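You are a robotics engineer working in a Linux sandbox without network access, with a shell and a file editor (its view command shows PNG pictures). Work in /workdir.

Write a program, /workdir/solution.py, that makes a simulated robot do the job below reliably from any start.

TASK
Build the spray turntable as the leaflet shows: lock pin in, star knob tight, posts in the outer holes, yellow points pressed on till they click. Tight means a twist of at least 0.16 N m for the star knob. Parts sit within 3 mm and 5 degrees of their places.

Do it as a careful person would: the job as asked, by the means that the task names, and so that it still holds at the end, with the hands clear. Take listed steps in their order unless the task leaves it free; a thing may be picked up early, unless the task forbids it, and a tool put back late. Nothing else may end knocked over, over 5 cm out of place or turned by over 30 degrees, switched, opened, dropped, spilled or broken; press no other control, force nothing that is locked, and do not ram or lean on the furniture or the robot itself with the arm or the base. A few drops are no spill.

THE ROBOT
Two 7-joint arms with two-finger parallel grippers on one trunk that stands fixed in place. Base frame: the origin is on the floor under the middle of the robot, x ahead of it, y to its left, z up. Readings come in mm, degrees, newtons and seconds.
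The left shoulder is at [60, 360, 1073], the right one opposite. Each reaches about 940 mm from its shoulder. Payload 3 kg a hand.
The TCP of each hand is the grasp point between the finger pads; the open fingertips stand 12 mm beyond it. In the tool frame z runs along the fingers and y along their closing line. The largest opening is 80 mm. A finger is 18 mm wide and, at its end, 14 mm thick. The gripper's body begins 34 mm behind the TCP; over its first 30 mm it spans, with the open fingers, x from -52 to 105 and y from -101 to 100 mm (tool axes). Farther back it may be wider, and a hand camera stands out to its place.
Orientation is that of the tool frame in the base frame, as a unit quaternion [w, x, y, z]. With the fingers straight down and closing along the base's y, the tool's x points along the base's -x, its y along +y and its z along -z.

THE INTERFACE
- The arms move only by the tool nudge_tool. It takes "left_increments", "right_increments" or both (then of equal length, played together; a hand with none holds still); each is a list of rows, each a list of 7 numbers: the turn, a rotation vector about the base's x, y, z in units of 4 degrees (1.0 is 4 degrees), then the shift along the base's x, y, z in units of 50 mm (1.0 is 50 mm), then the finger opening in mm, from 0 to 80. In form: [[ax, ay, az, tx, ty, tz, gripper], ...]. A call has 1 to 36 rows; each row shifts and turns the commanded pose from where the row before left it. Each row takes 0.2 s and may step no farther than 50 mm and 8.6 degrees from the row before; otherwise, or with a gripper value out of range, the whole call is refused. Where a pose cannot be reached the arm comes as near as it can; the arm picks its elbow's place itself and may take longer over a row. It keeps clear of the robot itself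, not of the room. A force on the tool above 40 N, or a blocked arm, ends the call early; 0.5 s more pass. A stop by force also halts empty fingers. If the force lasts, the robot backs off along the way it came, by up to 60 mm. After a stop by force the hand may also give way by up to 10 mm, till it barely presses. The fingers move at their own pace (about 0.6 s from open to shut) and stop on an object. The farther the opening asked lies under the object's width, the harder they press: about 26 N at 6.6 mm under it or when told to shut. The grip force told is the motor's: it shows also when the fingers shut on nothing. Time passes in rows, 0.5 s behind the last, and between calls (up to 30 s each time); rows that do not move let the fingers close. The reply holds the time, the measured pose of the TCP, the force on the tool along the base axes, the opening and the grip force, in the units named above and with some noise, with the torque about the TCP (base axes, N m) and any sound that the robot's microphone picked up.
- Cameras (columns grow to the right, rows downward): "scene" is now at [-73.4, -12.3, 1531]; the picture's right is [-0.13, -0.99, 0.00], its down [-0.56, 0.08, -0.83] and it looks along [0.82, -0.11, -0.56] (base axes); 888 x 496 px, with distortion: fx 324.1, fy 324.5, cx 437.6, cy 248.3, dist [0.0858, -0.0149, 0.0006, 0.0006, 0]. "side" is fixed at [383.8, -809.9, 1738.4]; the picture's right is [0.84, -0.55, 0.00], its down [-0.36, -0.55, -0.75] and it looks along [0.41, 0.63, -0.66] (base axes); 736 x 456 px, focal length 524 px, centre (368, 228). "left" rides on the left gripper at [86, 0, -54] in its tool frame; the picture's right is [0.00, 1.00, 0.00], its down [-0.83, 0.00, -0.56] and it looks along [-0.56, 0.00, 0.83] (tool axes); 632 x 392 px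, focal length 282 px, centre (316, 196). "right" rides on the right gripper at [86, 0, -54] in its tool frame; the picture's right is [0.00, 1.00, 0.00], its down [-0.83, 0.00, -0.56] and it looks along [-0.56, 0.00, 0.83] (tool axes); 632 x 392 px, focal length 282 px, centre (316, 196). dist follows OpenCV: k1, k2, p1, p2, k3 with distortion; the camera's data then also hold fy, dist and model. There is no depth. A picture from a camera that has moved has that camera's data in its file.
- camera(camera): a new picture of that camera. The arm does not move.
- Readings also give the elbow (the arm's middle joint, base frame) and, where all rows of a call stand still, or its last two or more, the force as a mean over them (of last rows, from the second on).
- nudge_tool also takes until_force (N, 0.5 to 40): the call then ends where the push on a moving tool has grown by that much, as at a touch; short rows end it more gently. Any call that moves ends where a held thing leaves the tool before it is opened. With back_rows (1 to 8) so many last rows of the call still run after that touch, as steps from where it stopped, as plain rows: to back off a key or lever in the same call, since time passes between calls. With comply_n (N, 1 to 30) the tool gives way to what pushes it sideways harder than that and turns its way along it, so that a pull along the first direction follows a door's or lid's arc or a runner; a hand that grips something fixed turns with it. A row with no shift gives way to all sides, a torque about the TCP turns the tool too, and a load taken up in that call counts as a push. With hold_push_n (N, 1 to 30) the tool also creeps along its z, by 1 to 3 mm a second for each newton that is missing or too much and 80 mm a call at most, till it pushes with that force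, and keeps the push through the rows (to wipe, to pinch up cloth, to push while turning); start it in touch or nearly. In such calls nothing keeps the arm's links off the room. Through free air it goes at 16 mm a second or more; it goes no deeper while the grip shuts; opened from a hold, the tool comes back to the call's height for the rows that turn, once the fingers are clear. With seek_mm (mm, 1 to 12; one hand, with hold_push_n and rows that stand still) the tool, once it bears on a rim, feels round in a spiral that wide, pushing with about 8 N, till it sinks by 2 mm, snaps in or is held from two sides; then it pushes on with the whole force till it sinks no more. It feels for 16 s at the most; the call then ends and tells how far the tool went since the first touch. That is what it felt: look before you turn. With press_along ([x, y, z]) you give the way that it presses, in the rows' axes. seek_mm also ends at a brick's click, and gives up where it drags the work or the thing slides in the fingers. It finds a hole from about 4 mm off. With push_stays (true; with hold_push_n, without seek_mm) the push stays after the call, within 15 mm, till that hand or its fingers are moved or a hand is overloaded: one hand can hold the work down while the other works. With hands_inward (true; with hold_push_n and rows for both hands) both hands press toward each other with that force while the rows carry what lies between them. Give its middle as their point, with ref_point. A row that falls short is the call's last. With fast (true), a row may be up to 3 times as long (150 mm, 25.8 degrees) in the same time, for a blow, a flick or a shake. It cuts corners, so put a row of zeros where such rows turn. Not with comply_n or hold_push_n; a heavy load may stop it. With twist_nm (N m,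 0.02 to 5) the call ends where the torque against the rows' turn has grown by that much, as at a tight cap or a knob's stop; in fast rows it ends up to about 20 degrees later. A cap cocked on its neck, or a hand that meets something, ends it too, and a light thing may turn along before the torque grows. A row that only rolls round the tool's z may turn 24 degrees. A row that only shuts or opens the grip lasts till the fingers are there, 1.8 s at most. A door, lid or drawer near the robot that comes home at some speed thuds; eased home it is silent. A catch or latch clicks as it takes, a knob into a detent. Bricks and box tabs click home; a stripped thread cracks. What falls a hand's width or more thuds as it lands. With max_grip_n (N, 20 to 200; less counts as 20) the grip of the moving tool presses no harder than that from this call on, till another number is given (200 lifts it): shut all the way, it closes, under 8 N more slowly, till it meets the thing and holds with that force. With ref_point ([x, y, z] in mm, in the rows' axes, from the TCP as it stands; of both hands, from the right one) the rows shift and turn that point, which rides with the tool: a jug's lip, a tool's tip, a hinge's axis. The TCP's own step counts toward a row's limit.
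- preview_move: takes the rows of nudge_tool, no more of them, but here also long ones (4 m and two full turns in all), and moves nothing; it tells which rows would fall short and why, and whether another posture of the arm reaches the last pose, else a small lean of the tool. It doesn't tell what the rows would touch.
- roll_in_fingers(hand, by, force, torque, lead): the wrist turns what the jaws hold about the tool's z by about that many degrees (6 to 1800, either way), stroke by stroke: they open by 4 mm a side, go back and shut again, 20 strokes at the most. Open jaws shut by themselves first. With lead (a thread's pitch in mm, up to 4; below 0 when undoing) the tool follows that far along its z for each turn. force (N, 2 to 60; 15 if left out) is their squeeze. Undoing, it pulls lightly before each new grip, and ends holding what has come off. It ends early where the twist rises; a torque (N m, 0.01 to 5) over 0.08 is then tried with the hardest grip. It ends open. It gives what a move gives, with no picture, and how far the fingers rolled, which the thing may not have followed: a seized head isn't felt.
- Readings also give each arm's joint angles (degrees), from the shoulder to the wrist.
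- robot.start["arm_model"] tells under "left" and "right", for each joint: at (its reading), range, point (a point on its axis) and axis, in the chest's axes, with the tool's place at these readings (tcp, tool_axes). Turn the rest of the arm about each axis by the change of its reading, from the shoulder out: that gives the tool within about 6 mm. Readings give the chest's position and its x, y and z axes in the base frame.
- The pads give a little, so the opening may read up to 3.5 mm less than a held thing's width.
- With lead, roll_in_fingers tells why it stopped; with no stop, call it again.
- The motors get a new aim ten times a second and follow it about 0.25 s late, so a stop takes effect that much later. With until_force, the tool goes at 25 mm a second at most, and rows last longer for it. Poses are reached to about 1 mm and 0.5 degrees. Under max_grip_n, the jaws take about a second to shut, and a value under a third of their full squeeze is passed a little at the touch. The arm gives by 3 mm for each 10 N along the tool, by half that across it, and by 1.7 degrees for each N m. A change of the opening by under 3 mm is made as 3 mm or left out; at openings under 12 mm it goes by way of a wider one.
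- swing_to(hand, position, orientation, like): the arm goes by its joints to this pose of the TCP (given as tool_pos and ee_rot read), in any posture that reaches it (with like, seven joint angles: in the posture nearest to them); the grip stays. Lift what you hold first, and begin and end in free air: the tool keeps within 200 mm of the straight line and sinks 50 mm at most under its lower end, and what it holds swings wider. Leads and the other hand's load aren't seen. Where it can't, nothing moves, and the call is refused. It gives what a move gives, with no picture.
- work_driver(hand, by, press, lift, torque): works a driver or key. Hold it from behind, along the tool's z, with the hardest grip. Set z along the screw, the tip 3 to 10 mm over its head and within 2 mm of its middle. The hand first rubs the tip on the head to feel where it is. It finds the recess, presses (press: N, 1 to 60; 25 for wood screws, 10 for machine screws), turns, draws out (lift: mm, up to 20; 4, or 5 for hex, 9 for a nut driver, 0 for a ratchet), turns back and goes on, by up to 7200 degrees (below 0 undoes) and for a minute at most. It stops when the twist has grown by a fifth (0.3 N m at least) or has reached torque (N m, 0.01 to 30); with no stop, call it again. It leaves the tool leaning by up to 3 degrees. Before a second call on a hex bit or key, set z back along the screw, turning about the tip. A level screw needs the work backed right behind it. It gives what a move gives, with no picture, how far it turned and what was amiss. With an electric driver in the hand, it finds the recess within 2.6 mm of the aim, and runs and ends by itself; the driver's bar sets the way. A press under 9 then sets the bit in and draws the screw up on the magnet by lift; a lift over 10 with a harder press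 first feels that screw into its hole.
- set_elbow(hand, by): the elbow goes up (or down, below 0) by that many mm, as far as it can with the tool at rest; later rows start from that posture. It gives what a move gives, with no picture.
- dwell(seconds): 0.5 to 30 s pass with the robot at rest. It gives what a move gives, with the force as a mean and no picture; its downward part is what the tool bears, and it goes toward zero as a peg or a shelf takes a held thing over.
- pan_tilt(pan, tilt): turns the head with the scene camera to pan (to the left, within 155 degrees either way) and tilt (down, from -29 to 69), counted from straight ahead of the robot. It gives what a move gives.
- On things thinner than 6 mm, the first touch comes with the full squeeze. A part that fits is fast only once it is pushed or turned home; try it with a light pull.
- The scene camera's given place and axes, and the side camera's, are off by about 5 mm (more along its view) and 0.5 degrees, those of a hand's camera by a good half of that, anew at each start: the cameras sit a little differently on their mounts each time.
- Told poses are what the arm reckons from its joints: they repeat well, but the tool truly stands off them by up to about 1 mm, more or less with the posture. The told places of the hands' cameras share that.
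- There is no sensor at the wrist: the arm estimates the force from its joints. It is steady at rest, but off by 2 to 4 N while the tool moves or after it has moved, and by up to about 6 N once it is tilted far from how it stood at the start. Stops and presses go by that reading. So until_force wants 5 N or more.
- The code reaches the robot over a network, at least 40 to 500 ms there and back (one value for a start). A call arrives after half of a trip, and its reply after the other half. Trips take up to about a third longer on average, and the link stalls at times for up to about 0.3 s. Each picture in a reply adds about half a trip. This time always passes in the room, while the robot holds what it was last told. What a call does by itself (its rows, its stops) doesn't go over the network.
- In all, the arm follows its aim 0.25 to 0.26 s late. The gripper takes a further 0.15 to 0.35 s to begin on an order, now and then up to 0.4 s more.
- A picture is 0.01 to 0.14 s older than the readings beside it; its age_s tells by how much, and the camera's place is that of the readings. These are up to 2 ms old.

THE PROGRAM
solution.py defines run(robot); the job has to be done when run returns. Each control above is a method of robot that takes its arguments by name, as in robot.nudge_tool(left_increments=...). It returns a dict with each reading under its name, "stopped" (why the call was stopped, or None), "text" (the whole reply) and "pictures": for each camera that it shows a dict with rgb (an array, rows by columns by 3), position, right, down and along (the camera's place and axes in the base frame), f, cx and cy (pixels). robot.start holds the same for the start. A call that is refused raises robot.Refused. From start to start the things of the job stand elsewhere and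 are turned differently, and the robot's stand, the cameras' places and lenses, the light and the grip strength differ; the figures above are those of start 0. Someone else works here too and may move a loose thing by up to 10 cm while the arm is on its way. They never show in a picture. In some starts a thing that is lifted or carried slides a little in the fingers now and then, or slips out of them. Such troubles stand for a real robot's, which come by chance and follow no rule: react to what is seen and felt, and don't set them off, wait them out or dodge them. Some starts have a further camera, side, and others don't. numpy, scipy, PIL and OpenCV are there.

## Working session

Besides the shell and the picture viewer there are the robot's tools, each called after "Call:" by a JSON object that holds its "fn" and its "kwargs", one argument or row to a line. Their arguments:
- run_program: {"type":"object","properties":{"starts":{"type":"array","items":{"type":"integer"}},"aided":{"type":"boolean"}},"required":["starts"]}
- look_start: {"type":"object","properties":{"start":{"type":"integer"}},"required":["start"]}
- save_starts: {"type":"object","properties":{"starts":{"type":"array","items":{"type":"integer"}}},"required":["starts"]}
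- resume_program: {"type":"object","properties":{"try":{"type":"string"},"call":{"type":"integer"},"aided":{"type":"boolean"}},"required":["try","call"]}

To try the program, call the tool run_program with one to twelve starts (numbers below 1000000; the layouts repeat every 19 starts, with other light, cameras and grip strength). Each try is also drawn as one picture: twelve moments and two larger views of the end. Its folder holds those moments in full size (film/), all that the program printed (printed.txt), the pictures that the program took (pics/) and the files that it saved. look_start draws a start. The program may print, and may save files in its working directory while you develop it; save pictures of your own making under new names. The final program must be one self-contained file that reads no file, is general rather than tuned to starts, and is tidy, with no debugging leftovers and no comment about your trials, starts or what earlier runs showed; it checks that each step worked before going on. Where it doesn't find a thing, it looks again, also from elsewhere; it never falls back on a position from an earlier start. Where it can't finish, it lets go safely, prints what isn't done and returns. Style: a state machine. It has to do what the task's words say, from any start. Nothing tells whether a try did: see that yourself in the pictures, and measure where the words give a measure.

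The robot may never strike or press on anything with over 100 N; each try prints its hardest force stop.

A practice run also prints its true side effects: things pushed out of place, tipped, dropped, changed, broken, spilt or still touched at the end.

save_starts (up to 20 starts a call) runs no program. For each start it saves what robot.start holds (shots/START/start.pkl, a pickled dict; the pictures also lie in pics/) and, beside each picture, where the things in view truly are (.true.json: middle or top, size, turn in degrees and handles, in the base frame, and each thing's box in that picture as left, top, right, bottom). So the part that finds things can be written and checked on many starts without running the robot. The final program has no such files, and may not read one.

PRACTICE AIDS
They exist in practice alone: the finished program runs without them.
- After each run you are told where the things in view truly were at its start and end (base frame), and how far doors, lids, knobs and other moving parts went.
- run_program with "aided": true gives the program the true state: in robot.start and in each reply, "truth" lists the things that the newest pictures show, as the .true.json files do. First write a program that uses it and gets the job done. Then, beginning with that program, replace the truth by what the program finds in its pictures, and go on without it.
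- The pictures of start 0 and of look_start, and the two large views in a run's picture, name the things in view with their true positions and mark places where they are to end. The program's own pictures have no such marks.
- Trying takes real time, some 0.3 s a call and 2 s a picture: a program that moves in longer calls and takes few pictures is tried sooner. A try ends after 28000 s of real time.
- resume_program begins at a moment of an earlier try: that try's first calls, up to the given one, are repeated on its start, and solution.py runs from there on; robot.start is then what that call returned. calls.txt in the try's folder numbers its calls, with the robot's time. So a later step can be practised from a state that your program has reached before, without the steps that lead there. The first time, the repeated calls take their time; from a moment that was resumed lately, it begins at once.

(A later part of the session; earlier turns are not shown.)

View /workdir/pics/m1.png

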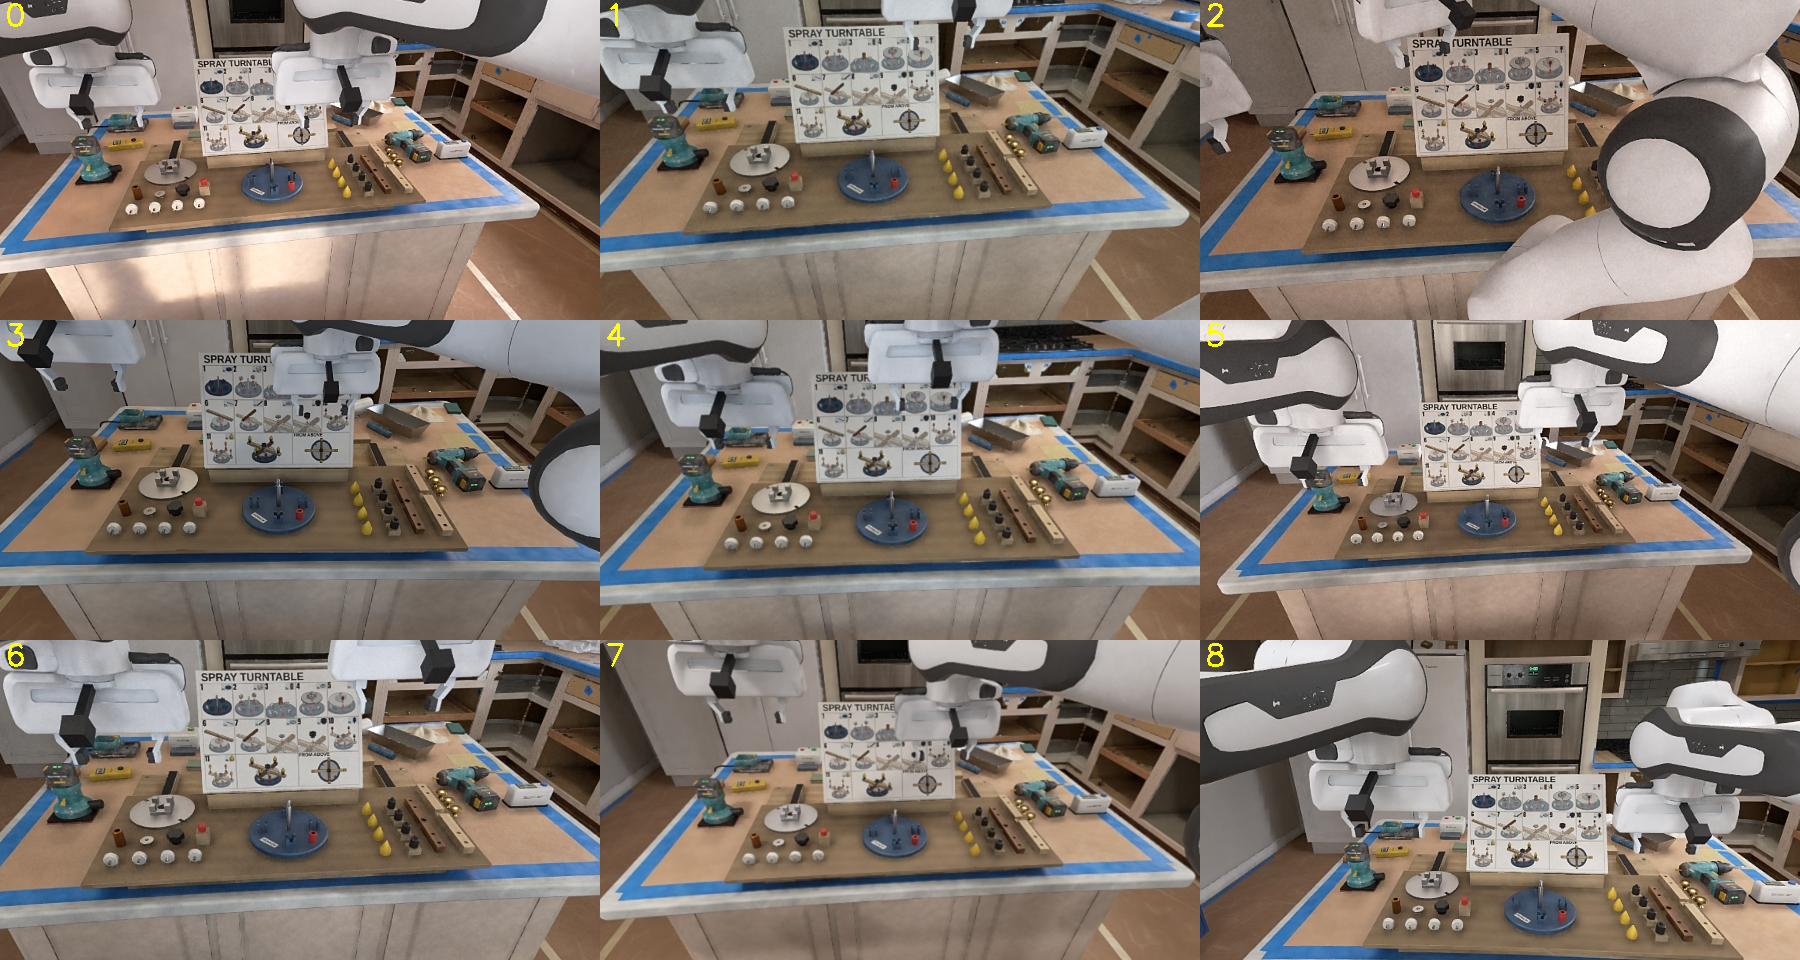

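```bash
mkdir -p /workdir/dev; cd /workdir; cat > dev/xlib.py <<'EOF'
import numpy as np, cv2, pickle, math
from scipy.spatial.transform import Rotation as Rot
np.set_printoptions(precision=2, suppress=True, linewidth=160)
DOWN = np.diag([-1.0, 1.0, -1.0])
CAM_P = np.array([86.0, 0, -54.0])
def Rz(d): return Rot.from_euler('z', d, degrees=True).as_matrix()
def Ry(d): return Rot.from_euler('y', d, degrees=True).as_matrix()
def Rx(d): return Rot.from_euler('x', d, degrees=True).as_matrix()
def q2m(q): return Rot.from_quat([q[1], q[2], q[3], q[0]]).as_matrix()
class X:
    def __init__(s, robot):
        s.r = robot; s.last = robot.start; s.n = 0
        s.g = {h: min(80, robot.start[h+'_width']) for h in ('left', 'right')}
    def pos(s, h): return np.array(s.last[h+'_tool_pos'], float)
    def rot(s, h): return q2m(s.last[h+'_ee_rot'])
    def take(s, rep):
        if 'left_tool_pos' in rep: s.last = rep
        return rep
    def rows(s, h, rows, **kw):
        return s.take(s.r.nudge_tool(**{h+'_increments': [[float(v) for v in r] for r in rows]}, **kw))
    def move(s, h, p=None, R=None, g=None, step=40, n=None, still=0, **kw):
        p0, R0 = s.pos(h), s.rot(h)
        p = p0 if p is None else np.array(p, float)
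        R = R0 if R is None else R
        if g is not None: s.g[h] = g
        rv = np.degrees(Rot.from_matrix(R @ R0.T).as_rotvec()); d = p - p0
        N = n or int(max(1, math.ceil(np.linalg.norm(d)/step), math.ceil(np.linalg.norm(rv)/8)))
        rows = [list(rv/N/4)+list(d/N/50)+[s.g[h]]]*N + [[0]*6+[s.g[h]]]*still
        for i in range(0, len(rows), 36):
            rep = s.rows(h, rows[i:i+36], **kw)
            if rep['stopped']: break
        return rep
    def show(s, h, tag=''):
        L = s.last
        print(tag, 't', L['time'], 'p', L[h+'_tool_pos'], 'rv', np.degrees(Rot.from_matrix(s.rot(h) @ DOWN.T).as_rotvec()), 'F', L[h+'_contact_force'], 'T', L[h+'_wrist_torque'], 'w', L[h+'_width'], 'gf', L[h+'_gripper_force'], 'stop', L['stopped'])
    def pic(s, cam, name):
        rep = s.r.camera(camera=cam)
        p = rep['pictures'][cam]
        pickle.dump({'pic': p, 'rep': {k: v for k, v in rep.items() if k != 'pictures'}, 'last': {k: v for k, v in s.last.items() if k != 'pictures'}}, open(name+'.pkl', 'wb'))
        return p
    def look(s, h, target, dist, pitch, yaw=0, name=None):
        """camera looks at target from dist, pitch from the vertical (toward yaw direction)"""
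        R = Rz(yaw) @ Ry(34.0-pitch) @ DOWN
        along = R @ np.array([-0.5592, 0, 0.829])
        c = np.array(target, float) - dist*along
        rep = s.move(h, c - R @ CAM_P, R)
        s.show(h, name)
        return s.pic(h, name)
EOF
cat > dev/e1.py <<'EOF'
def run(robot):
    x = X(robot)
    rep = x.move('right', [400, -300, 1330])
    print(rep['text']); print(rep.keys(), rep['pictures'].keys())
    rep = x.move('left', [480, 100, 1300])
    x.look('left', [800, 0, 1150], 300, 70, name='leaf_all')
    for i, (y, z) in enumerate([(90, 1200), (-90, 1200), (-90, 1100), (90, 1100)]):
        x.look('left', [800, y-10, z], 200, 65, name=f'leaf{i}')
    x.look('left', [590, -10, 1000], 260, 30, name='base0')
    x.look('left', [590, -10, 1000], 230, 5, name='base1')
    print(x.r.camera(camera='side')['text'])
EOF
cat dev/xlib.py dev/e1.py > solution.py
python3 - <<'EOF'
import pickle,numpy as np
s=pickle.load(open('/workdir/shots/0/start.pkl','rb'))
def ray(p,u,v):
    return np.array(p['position']), np.array(p['along'])+np.array(p['right'])*(u-p['cx'])/p['f']+np.array(p['down'])*(v-p['cy'])/p['f']
def onz(p,u,v,z):
    o,d=ray(p,u,v); return o+d*(z-o[2])/d[2]
P=s['pictures']
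print(onz(P['side'],325,243,990), onz(P['side'],445,262,1000), onz(P['side'],333,175,1000), onz(P['right'],250,314,1000))
def tri(a,b):
    A=np.zeros((3,3));B=np.zeros(3)
    for o,d in (a,b):
        d=d/np.linalg.norm(d);M=np.eye(3)-np.outer(d,d);A+=M;B+=M@o
    return np.linalg.solve(A,B)
print(tri(ray(P['side'],384,39),ray(P['scene'],345,119)))
EOF
```

```text
[748.16655659 -93.30094091 990.        ] [ 914.36719585 -281.38427974 1000.        ] [ 878.31666251   93.93574272 1000.        ] [ 924.40434399 -306.09331857 1000.        ]
[1047.08427533  133.31125197 1285.19761041]
```

```bash
cd /workdir; cat > dev/e1.py <<'EOF'
def run(robot):
    x = X(robot)
    rep = x.move('right', [400, -350, 1330])
    print(rep['text']); print(rep.keys(), rep['pictures'].keys())
    rep = x.move('left', [480, 100, 1300])
    def L(y, z): return [770+(z-1000)*0.445, y, z]
    x.look('left', L(-35, 1165), 290, 66, name='leaf_all')
    for i, (y, z) in enumerate([(100, 1225), (-30, 1225), (-160, 1225), (-160, 1140), (-30, 1140), (100, 1140), (60, 1070), (-100, 1070)]):
        x.look('left', L(y, z+10), 165, 66, name=f'leaf{i}')
    x.look('left', [595, -40, 1000], 260, 30, name='base0')
    x.look('left', [595, -40, 1000], 230, 5, name='base1')
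    print(x.r.camera(camera='side')['text'])
EOF
cat dev/xlib.py dev/e1.py > solution.py
```

```text
(no output)
```

Call:
{"fn": "run_program", "kwargs": {
  "starts": [1],
  "aided": true
}}

```text
start 1: the program ran to its end; ended at 22 s after 25 calls; force stops 0; side effects: none; picture: runs/002_start1/film.png
truly, at the start (base frame, mm): nylon roller middle [525.0, 350.0, 990.0], turned -89.0 degrees; nylon roller middle [525.0, 292.0, 990.0], turned -89.0 degrees; nylon roller middle [525.0, 234.0, 990.0], turned -89.0 degrees; nylon roller middle [525.0, 176.0, 990.0], turned -89.0 degrees; bronze bushing middle [595.0, 350.0, 996.0], turned -90.0 degrees; platter middle [730.0, 280.0, 994.0], turned -90.0 degrees; long arm middle [655.0, -430.0, 985.0], turned 0.0 degrees; short arm middle [620.0, -370.0, 985.0], turned 0.0 degrees; thick washer middle [595.0, 292.0, 985.0], turned -90.0 degrees; lock pin middle [595.0, 165.0, 1000.0], turned -90.0 degrees; riser post middle [520.0, -310.0, 999.0], turned -90.0 degrees; riser post middle [576.0, -310.0, 999.0], turned -90.0 degrees; riser post middle [632.0, -310.0, 999.0], turned -90.0 degrees; riser post middle [688.0, -310.0, 999.0], turned -90.0 degrees; star knob middle [595.0, 227.0, 989.0], turned -90.0 degrees; cone point middle [520.0, -247.0, 993.0], turned -90.0 degrees
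truly, at the end (base frame, mm): nylon roller middle [525.0, 350.0, 990.0], turned -89.0 degrees; nylon roller middle [525.0, 292.0, 990.0], turned -89.0 degrees; nylon roller middle [525.0, 234.0, 990.0], turned -89.0 degrees; nylon roller middle [525.0, 176.0, 990.0], turned -89.0 degrees; bronze bushing middle [595.0, 350.0, 996.0], turned -90.0 degrees; platter middle [730.0, 280.0, 994.0], turned -90.0 degrees; long arm middle [655.0, -430.0, 985.0], turned 0.0 degrees; short arm middle [620.0, -370.0, 985.0], turned 0.0 degrees; thick washer middle [595.0, 292.0, 985.0], turned -90.0 degrees; lock pin middle [595.0, 165.0, 1000.0], turned -90.0 degrees; riser post middle [520.0, -310.0, 999.0], turned -90.0 degrees; riser post middle [576.0, -310.0, 999.0], turned -90.0 degrees; riser post middle [632.0, -310.0, 999.0], turned -90.0 degrees; riser post middle [688.0, -310.0, 999.0], turned -90.0 degrees; star knob middle [595.0, 227.0, 989.0], turned -90.0 degrees; cone point middle [520.0, -247.0, 993.0], turned -90.0 degrees
ce: 0.1
left_joint angles: [4.8, -22.0, 6.3, 113.2, 2.3, 88.6, 10.6]
left_elbow: [17.2, 354.0, 1396.9]
right_tool_pos: [399.9, -349.8, 1329.1]
right_ee_rot: [0.0, 0.0, 1.0, 0.001]
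right_contact_force: [0.7, 1.2, 0.0]
right_wrist_torque: [-0.14, 0.15, -0.01]
right_width: 80.0
right_gripper_force: 0.0
right_joint angles: [12.5, -34.5, -6.8, 113.0, -3.8, 101.3, 6.2]
right_elbow: [-46.8, -394.0, 1379.8]
right joints allow a turn about the tool's z of: [220.0, -320.0]
chest position: [-0.0, 0.1, 1073.1]
chest axes: [[1.0, -0.0001, -0.0001], [0.0001, 1.0, -0.0002], [0.0001, 0.0002, 1.0]]
head pan, tilt: [-5.9, 39.8]
dict_keys(['stopped', 'text', 'time', 'left_tool_pos', 'left_ee_rot', 'left_contact_force', 'left_wrist_torque', 'left_width', 'left_gripper_force', 'left_joint angles', 'left_elbow', 'right_tool_pos', 'right_ee_rot', 'right_contact_force', 'right_wrist_torque', 'right_width', 'right_gripper_force', 'right_joint angles', 'right_elbow', "right joints allow a turn about the tool's z of", 'chest position', 'chest axes', 'head pan, tilt', 'truth', 'pictures']) dict_keys([])
leaf_all t 6.1 p [680.2, -34.5, 1282.8] rv [ -0.23 -32.16   0.  ] F [-0.7, 1.3, 3.2] T [0.16, -0.05, -0.1] w 80.0 gf 0.2 stop None
leaf0 t 9.1 p [815.8, 92.3, 1299.5] rv [ -0.23 -31.8   -0.12] F [0.9, 1.5, 1.9] T [-0.06, 0.05, -0.11] w 80.0 gf 0.2 stop None
leaf1 t 10.2 p [815.2, 89.0, 1298.4] rv [ -0.23 -31.8   -0.12] F [2.3, 2.5, 1.3] T [0.09, 0.21, -0.16] w 80.0 gf 0.0 stop None
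leaf2 t 11.2 p [815.0, 86.6, 1297.7] rv [ -0.23 -31.91  -0.12] F [1.6, 2.2, 2.1] T [0.11, 0.17, -0.08] w 80.0 gf 0.0 stop None
leaf3 t 12.1 p [809.7, 63.4, 1289.2] rv [ -0.23 -31.91  -0.12] F [-0.3, 1.2, 0.7] T [0.06, 0.27, 0.01] w 80.0 gf 0.1 stop None
leaf4 t 13.6 p [788.6, -29.1, 1217.6] rv [  0.35 -32.16   0.  ] F [0.6, 1.6, 0.9] T [-0.08, -0.05, -0.1] w 80.0 gf 0.0 stop None
leaf5 t 15.1 p [786.3, 99.2, 1215.8] rv [ -0.35 -31.8   -0.23] F [2.8, 0.5, 1.9] T [0.15, 0.41, -0.06] w 80.0 gf 0.1 stop None
leaf6 t 16.3 p [756.9, 60.3, 1147.1] rv [  0.58 -32.05   0.46] F [1.1, 1.0, 2.2] T [0.09, -0.16, 0.0] w 80.0 gf 0.0 stop None
leaf7 t 18.1 p [755.9, -100.5, 1145.7] rv [ -0.35 -32.05  -0.23] F [1.5, 1.0, 1.4] T [0.0, 0.09, -0.02] w 80.0 gf 0.0 stop None
base0 t 20.0 p [547.6, -39.5, 1166.2] rv [-0.11  4.01 -0.11] F [0.3, -1.3, 0.4] T [0.35, 0.17, 0.12] w 80.0 gf 0.1 stop None
base1 t 21.7 p [603.7, -38.9, 1146.0] rv [ 0.23 22.84  0.12] F [-0.9, 0.0, 1.6] T [0.31, -0.15, -0.03] w 80.0 gf 0.1 stop None
taken
```

```bash
cd /workdir; ls -R runs/002_start1 | head -70; cat runs/002_start1/calls.txt | cut -c1-200 | head -30; cat > dev/v.py <<'EOF'
import sys, pickle, cv2, numpy as np
# usage: v.py out scale cols rot files...
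out, sc, cols, rot = sys.argv[1], float(sys.argv[2]), int(sys.argv[3]), int(sys.argv[4])
ims=[]
for f in sys.argv[5:]:
    crop=None
    if ':' in f: f,c=f.split(':'); crop=[int(v) for v in c.split(',')]
    im = pickle.load(open(f,'rb'))['pic']['rgb'][:,:,::-1] if f.endswith('pkl') else cv2.imread(f)
    if crop: im=im[crop[1]:crop[3],crop[0]:crop[2]]
    if rot: im=im[::-1,::-1]
    ims.append(cv2.resize(np.ascontiguousarray(im),None,fx=sc,fy=sc,interpolation=cv2.INTER_CUBIC if sc>=1 else cv2.INTER_AREA))
H=max(i.shape[0] for i in ims);W=max(i.shape[1] for i in ims)
ims=[np.pad(i,((0,H-i.shape[0]),(0,W-i.shape[1]),(0,0))) for i in ims]
while len(ims)%cols: ims.append(ims[0]*0)
cv2.imwrite('/workdir/pics/'+out+'.png',np.vstack([np.hstack(ims[i:i+cols]) for i in range(0,len(ims),cols)]))
EOF
R=runs/002_start1; python3 dev/v.py a 2.5 1 1 $R/leaf_all.pkl
```

```text
runs/002_start1:
base0.pkl
base1.pkl
calls.txt
film
film.png
leaf0.pkl
leaf1.pkl
leaf2.pkl
leaf3.pkl
leaf4.pkl
leaf5.pkl
leaf6.pkl
leaf7.pkl
leaf_all.pkl
pics
printed.txt
solution.py

runs/002_start1/film:
00_0s.png
01_0s.png
02_6s.png
03_6s.png
04_11s.png
05_11s.png
06_16s.png
07_16s.png
08_22s.png
09_22s.png
10_22s.png
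11_22s.png

runs/002_start1/pics:
000_left.json
000_left.png
000_right.json
000_right.png
000_scene.json
000_scene.png
000_side.json
000_side.png
005_left.json
005_left.png
007_left.json
007_left.png
009_left.json
009_left.png
012_left.json
012_left.png
014_left.json
014_left.png
016_left.json
016_left.png
018_left.json
018_left.png
021_left.json
021_left.png
023_left.json
023_left.png
025_left.json
025_left.png
028_left.json
028_left.png
029_side.json
029_side.png
1 1.8 s nudge_tool
2 3.4 s nudge_tool
3 6.1 s nudge_tool
4 6.2 s camera
5 9.1 s nudge_tool
6 9.1 s camera
7 10.2 s nudge_tool
8 10.2 s camera
9 11.2 s nudge_tool
10 11.2 s camera
11 12.1 s nudge_tool
12 12.2 s camera
13 13.6 s nudge_tool
14 13.7 s camera
15 15.1 s nudge_tool
16 15.1 s camera
17 16.3 s nudge_tool
18 16.4 s camera
19 18.1 s nudge_tool
20 18.2 s camera
21 20.0 s nudge_tool
22 20.1 s camera
23 21.7 s nudge_tool
24 21.8 s camera
25 22.0 s camera
```

View /workdir/pics/a.png

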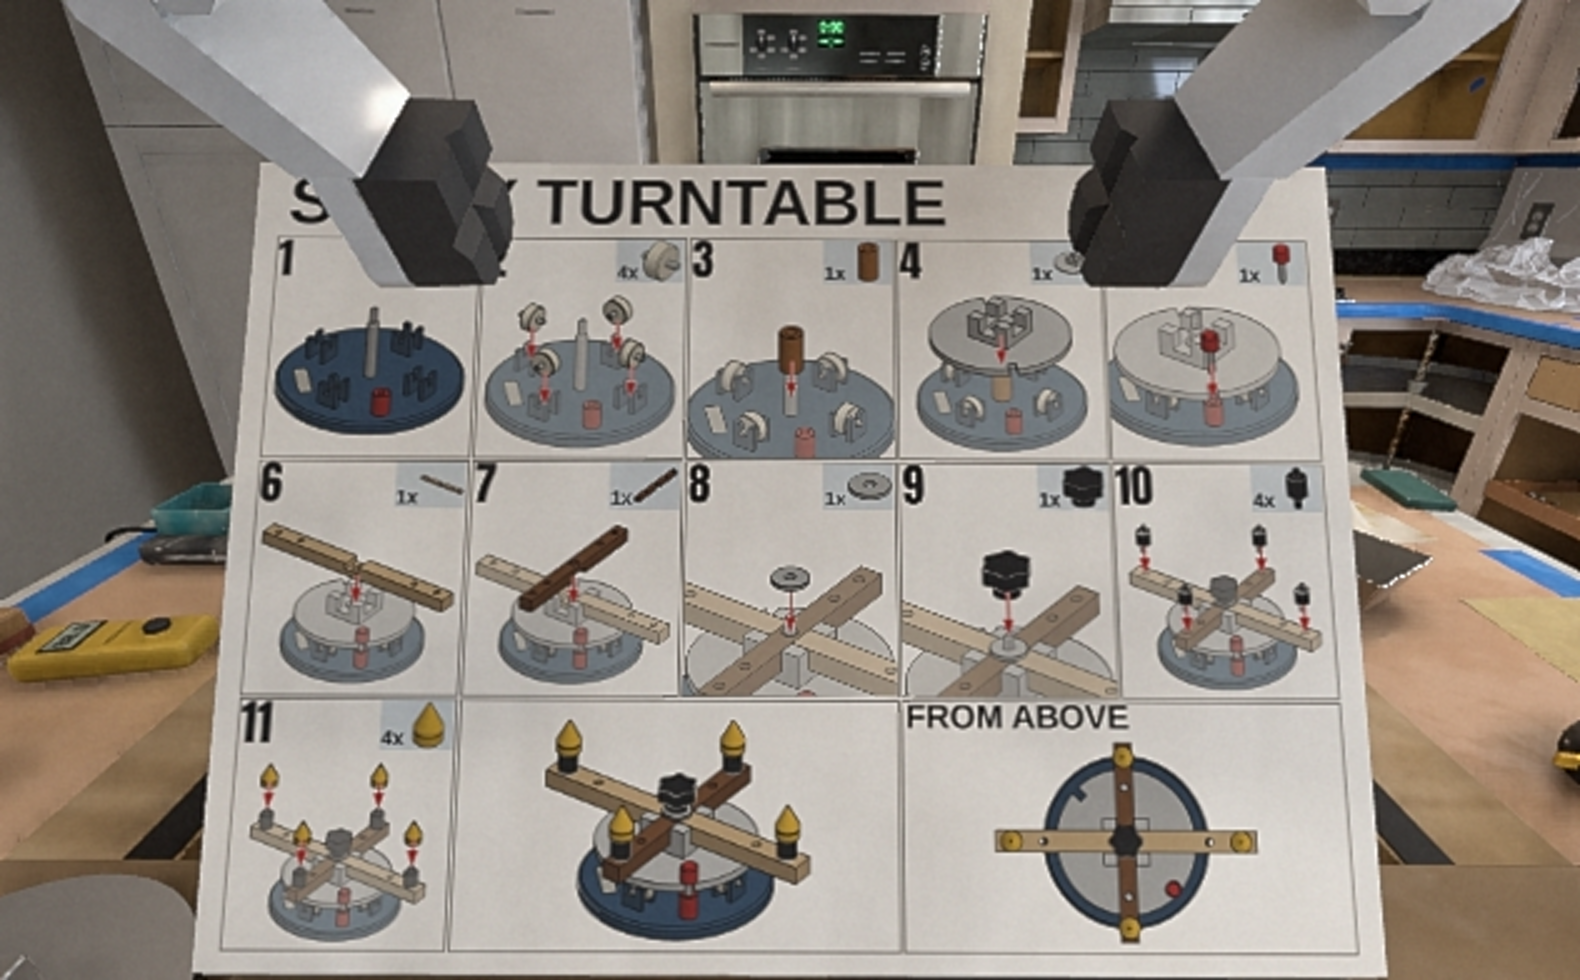

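```bash
cd /workdir; R=runs/002_start1; python3 dev/v.py a 1.5 2 1 $R/leaf0.pkl $R/leaf4.pkl $R/leaf6.pkl $R/leaf7.pkl;  python3 dev/v.py b 2.2 2 1 $R/base0.pkl:130,20,500,340 $R/base1.pkl:130,20,500,340
```

```text
(no output)
```

View /workdir/pics/a.png

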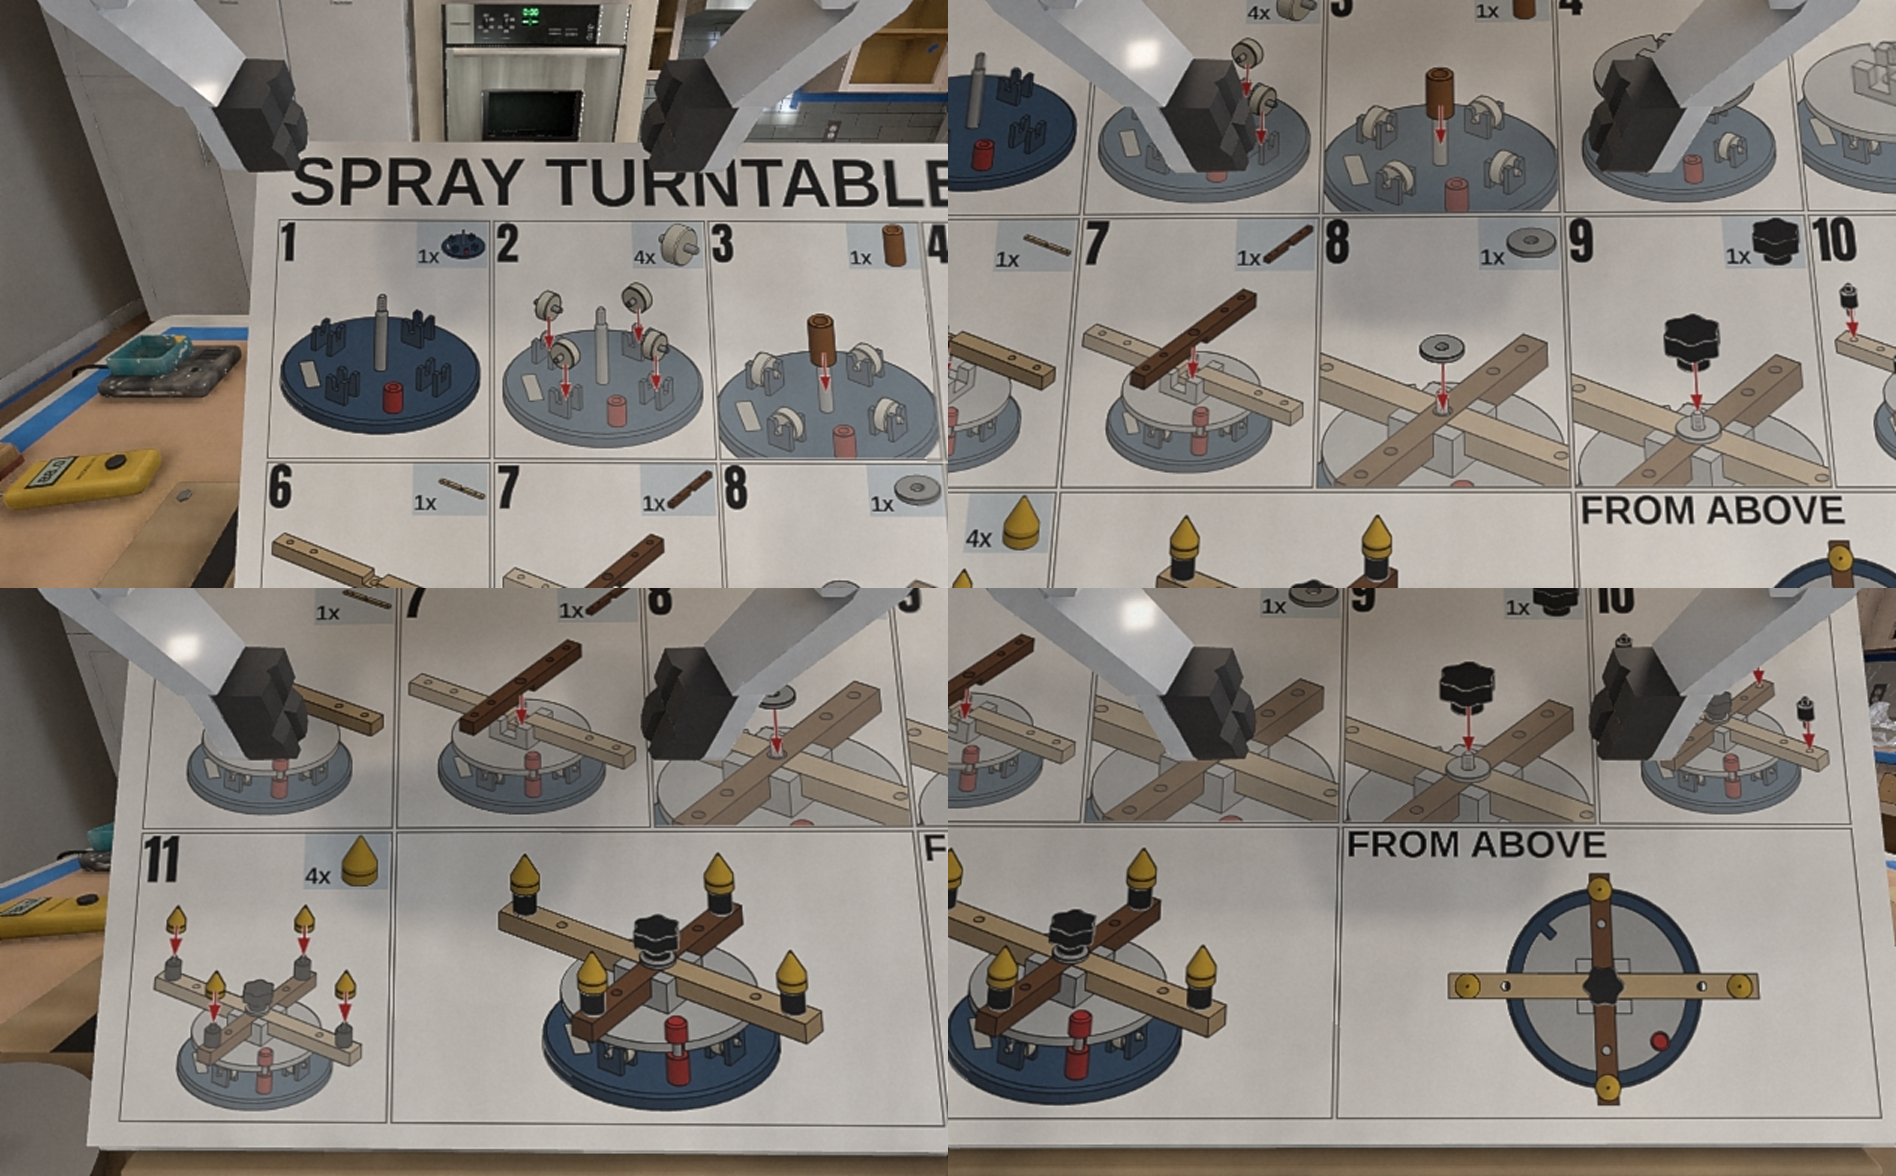

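View /workdir/pics/b.png

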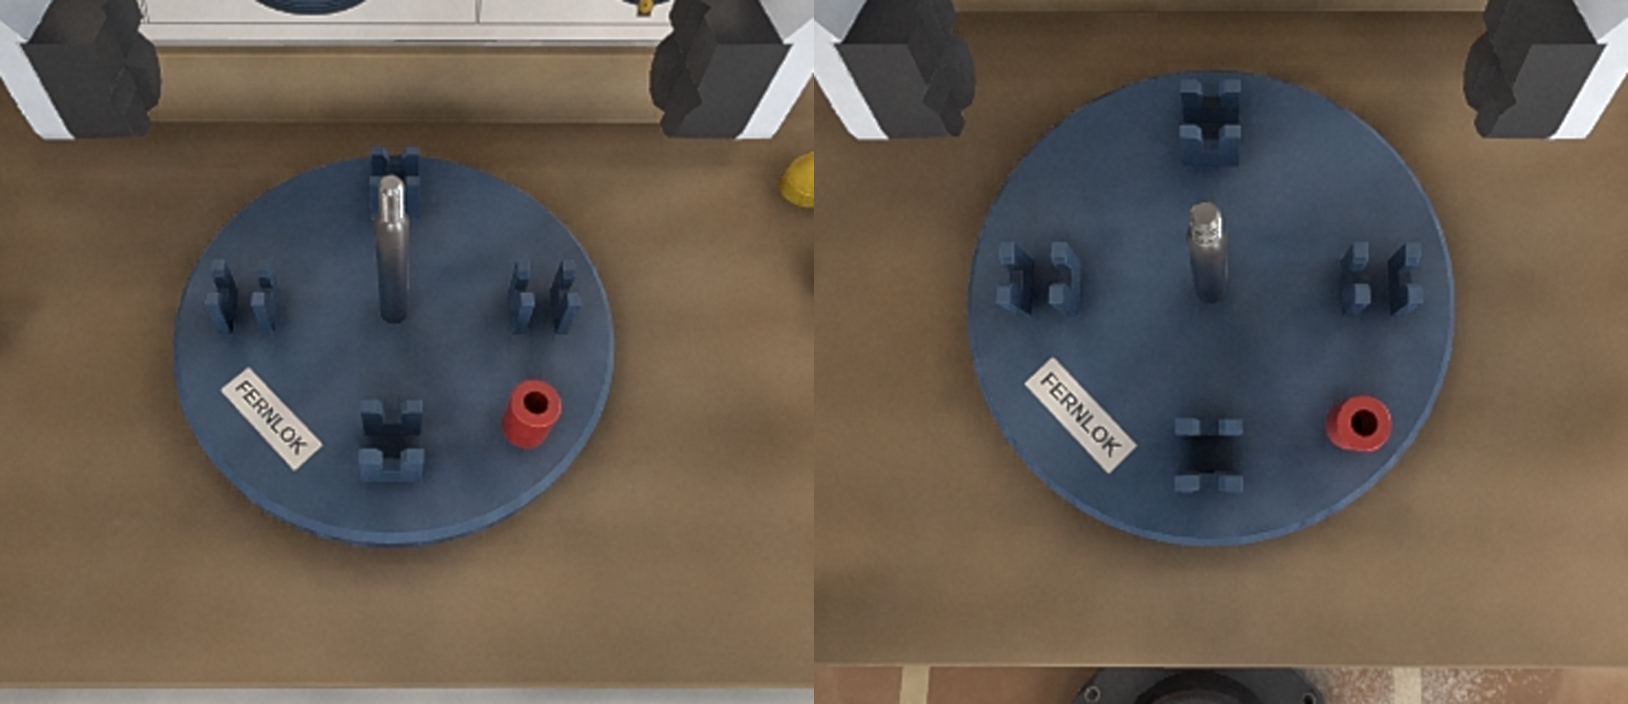

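```bash
cd /workdir; cat > dev/e1.py <<'EOF'
def run(robot):
    x = X(robot)
    x.move('right', [400, -400, 1330])
    x.look('left', [730, 280, 1000], 210, 5, name='plat0')
    x.look('left', [730, 280, 1000], 200, 34, name='plat1')
    x.look('left', [730, 280, 1000], 200, 58, name='plat2')
    x.look('left', [595, 195, 1000], 170, 10, name='kp0')
    x.look('left', [595, 195, 1000], 160, 34, name='kp1')
    x.look('left', [595, 195, 1000], 180, 66, name='kp2')
    x.look('left', [595, 320, 1000], 180, 66, name='bw2')
    x.look('left', [595, 320, 1000], 160, 34, name='bw1')
    x.look('left', [570, 320, 1000], 170, 10, name='bw0')
    x.look('left', [525, 234, 990], 150, 34, name='ro1')
    x.look('left', [525, 234, 990], 150, 70, name='ro2')
    x.move('left', [500, 200, 1200])
    x.look('left', [595, -40, 1030], 220, 65, name='base2')
    x.look('left', [595, -40, 1030], 220, 55, yaw=-45, name='base3')
    x.look('left', [595, -40, 1030], 220, 40, yaw=-90, name='base4')
    x.move('left', [450, 350, 1300], DOWN)
    x.look('right', [580, -280, 1000], 180, 10, name='pc0')
    x.look('right', [550, -280, 1000], 160, 34, name='pc1')
    x.look('right', [520, -280, 1000], 150, 70, name='pc2')
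    x.look('right', [640, -400, 990], 250, 10, name='arm0')
    x.look('right', [640, -400, 990], 160, 34, name='arm1')
    x.look('right', [640, -400, 990], 200, 55, yaw=60, name='arm2')
    x.look('right', [600, -310, 990], 200, 55, yaw=90, name='arm3')
EOF
cat dev/xlib.py dev/e1.py > solution.py
```

```text
(no output)
```

Call:
{"fn": "run_program", "kwargs": {
  "starts": [1]
}}

```text
start 1: the program ran to its end; ended at 44 s after 45 calls; force stops 0; side effects: none; picture: runs/003_start1/film.png
truly, at the start (base frame, mm): nylon roller middle [525.0, 350.0, 990.0], turned -89.0 degrees; nylon roller middle [525.0, 292.0, 990.0], turned -89.0 degrees; nylon roller middle [525.0, 234.0, 990.0], turned -89.0 degrees; nylon roller middle [525.0, 176.0, 990.0], turned -89.0 degrees; bronze bushing middle [595.0, 350.0, 996.0], turned -90.0 degrees; platter middle [730.0, 280.0, 994.0], turned -90.0 degrees; long arm middle [655.0, -430.0, 985.0], turned 0.0 degrees; short arm middle [620.0, -370.0, 985.0], turned 0.0 degrees; thick washer middle [595.0, 292.0, 985.0], turned -90.0 degrees; lock pin middle [595.0, 165.0, 1000.0], turned -90.0 degrees; riser post middle [520.0, -310.0, 999.0], turned -90.0 degrees; riser post middle [576.0, -310.0, 999.0], turned -90.0 degrees; riser post middle [632.0, -310.0, 999.0], turned -90.0 degrees; riser post middle [688.0, -310.0, 999.0], turned -90.0 degrees; star knob middle [595.0, 227.0, 989.0], turned -90.0 degrees; cone point middle [520.0, -247.0, 993.0], turned -90.0 degrees
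truly, at the end (base frame, mm): nylon roller middle [525.0, 350.0, 990.0], turned -89.0 degrees; nylon roller middle [525.0, 292.0, 990.0], turned -89.0 degrees; nylon roller middle [525.0, 234.0, 990.0], turned -89.0 degrees; nylon roller middle [525.0, 176.0, 990.0], turned -89.0 degrees; bronze bushing middle [595.0, 350.0, 996.0], turned -90.0 degrees; platter middle [730.0, 280.0, 994.0], turned -90.0 degrees; long arm middle [655.0, -430.0, 985.0], turned 0.0 degrees; short arm middle [620.0, -370.0, 985.0], turned 0.0 degrees; thick washer middle [595.0, 292.0, 985.0], turned -90.0 degrees; lock pin middle [595.0, 165.0, 1000.0], turned -90.0 degrees; riser post middle [520.0, -310.0, 999.0], turned -90.0 degrees; riser post middle [576.0, -310.0, 999.0], turned -90.0 degrees; riser post middle [632.0, -310.0, 999.0], turned -90.0 degrees; riser post middle [688.0, -310.0, 999.0], turned -90.0 degrees; star knob middle [595.0, 227.0, 989.0], turned -90.0 degrees; cone point middle [520.0, -247.0, 993.0], turned -90.0 degrees
, 280.1, 1111.9] rv [-0.11  0.34  0.  ] F [-0.6, 0.5, 4.8] T [0.2, -0.16, 0.1] w 80.0 gf 0.0 stop None
plat2 t 7.3 p [660.2, 279.9, 1091.7] rv [ -0.12 -24.6    0.12] F [1.5, 0.5, -0.2] T [0.38, 0.0, 0.23] w 80.0 gf 0.1 stop None
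kp0 t 9.6 p [622.7, 195.3, 1082.9] rv [ 0.23 24.24 -0.23] F [0.6, -0.1, 2.3] T [0.3, 0.04, 0.04] w 80.0 gf 0.1 stop None
kp1 t 11.0 p [591.2, 195.1, 1078.4] rv [-0.23  0.11  0.23] F [0.7, 0.5, 0.6] T [0.06, -0.09, 0.08] w 80.0 gf 0.0 stop None
kp2 t 12.7 p [532.6, 194.7, 1072.8] rv [  0.23 -32.05   0.  ] F [1.7, 1.3, 1.2] T [0.19, 0.17, -0.07] w 80.0 gf 0.1 stop None
bw2 t 14.1 p [531.7, 319.8, 1072.8] rv [ -0.46 -31.94  -0.23] F [2.0, 0.2, 1.8] T [0.24, 0.13, 0.02] w 80.0 gf 0.0 stop None
bw1 t 15.6 p [591.6, 319.5, 1080.0] rv [ 0.34 -0.11  0.11] F [-2.0, 1.0, 1.4] T [-0.03, -0.31, -0.07] w 80.0 gf 0.1 stop None
bw0 t 17.2 p [597.7, 320.3, 1082.8] rv [ 0.23 24.24  0.  ] F [-0.2, -0.6, 0.8] T [0.25, -0.04, -0.18] w 80.0 gf 0.1 stop None
ro1 t 18.7 p [526.7, 233.6, 1059.8] rv [ 0.   -0.34  0.23] F [0.8, 0.8, 1.6] T [0.24, 0.11, 0.05] w 80.0 gf 0.0 stop None
ro2 t 20.5 p [485.3, 234.8, 1048.0] rv [ -0.23 -36.11  -0.47] F [1.1, 1.6, 1.6] T [0.25, 0.06, 0.01] w 80.0 gf 0.0 stop None
base2 t 23.9 p [497.2, -40.5, 1120.6] rv [  0.23 -30.96   0.23] F [-0.2, 0.7, 0.0] T [0.23, -0.17, -0.01] w 80.0 gf 0.0 stop None
base3 t 25.8 p [537.6, 17.4, 1136.5] rv [ -8.63 -19.99 -44.83] F [0.1, 0.5, 2.7] T [0.2, 0.13, -0.01] w 80.0 gf 0.0 stop None
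base4 t 27.7 p [595.8, 11.1, 1153.9] rv [ -4.71  -4.71 -89.59] F [-0.3, 0.0, -0.1] T [0.05, -0.01, -0.08] w 80.0 gf 0.1 stop None
pc0 t 33.1 p [604.3, -279.9, 1093.2] rv [-0.12 24.01 -0.12] F [-0.9, 1.2, -0.1] T [-0.15, 0.07, -0.03] w 80.0 gf 0.2 stop None
pc1 t 34.6 p [547.4, -279.4, 1078.4] rv [0.11 0.11 0.23] F [-0.4, 0.4, -0.3] T [0.08, 0.12, -0.04] w 80.0 gf 0.1 stop None
pc2 t 36.2 p [480.0, -280.8, 1058.5] rv [  0.   -36.47  -0.12] F [0.4, 0.6, 0.3] T [-0.03, 0.14, -0.02] w 80.0 gf 0.0 stop None
arm0 t 38.7 p [653.3, -399.3, 1151.9] rv [ 0.12 24.6   0.12] F [-0.6, -0.7, -0.9] T [0.29, 0.1, -0.03] w 80.0 gf 0.2 stop None
arm1 t 40.2 p [636.9, -400.7, 1069.4] rv [-0.23 -0.11 -0.23] F [0.5, 0.5, 1.7] T [-0.06, 0.19, 0.03] w 80.0 gf 0.0 stop None
arm2 t 42.5 p [607.5, -455.7, 1085.2] rv [ 10.86 -19.07  59.63] F [-0.3, 1.9, 0.1] T [-0.06, 0.17, -0.09] w 80.0 gf 0.1 stop None
arm3 t 43.9 p [599.7, -373.8, 1085.3] rv [ 16.62 -16.62  88.72] F [-0.3, -1.1, 0.0] T [0.16, -0.01, -0.06] w 80.0 gf 0.1 stop None
```

```bash
cd /workdir; R=runs/003_start1; C=166,70,466,320; python3 dev/v.py a 2 3 1 $R/plat0.pkl:$C $R/plat1.pkl:$C $R/plat2.pkl:$C $R/kp0.pkl:$C $R/kp1.pkl:$C $R/kp2.pkl:$C;  python3 dev/v.py b 2 3 1 $R/bw0.pkl:$C $R/bw1.pkl:$C $R/bw2.pkl:$C $R/ro2.pkl:$C $R/base2.pkl:$C $R/base3.pkl:$C; python3 dev/v.py c 2 3 1 $R/pc0.pkl:$C $R/pc1.pkl:$C $R/pc2.pkl:$C $R/arm1.pkl:$C $R/arm2.pkl:$C $R/arm3.pkl:$C
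```

```text
(no output)
```

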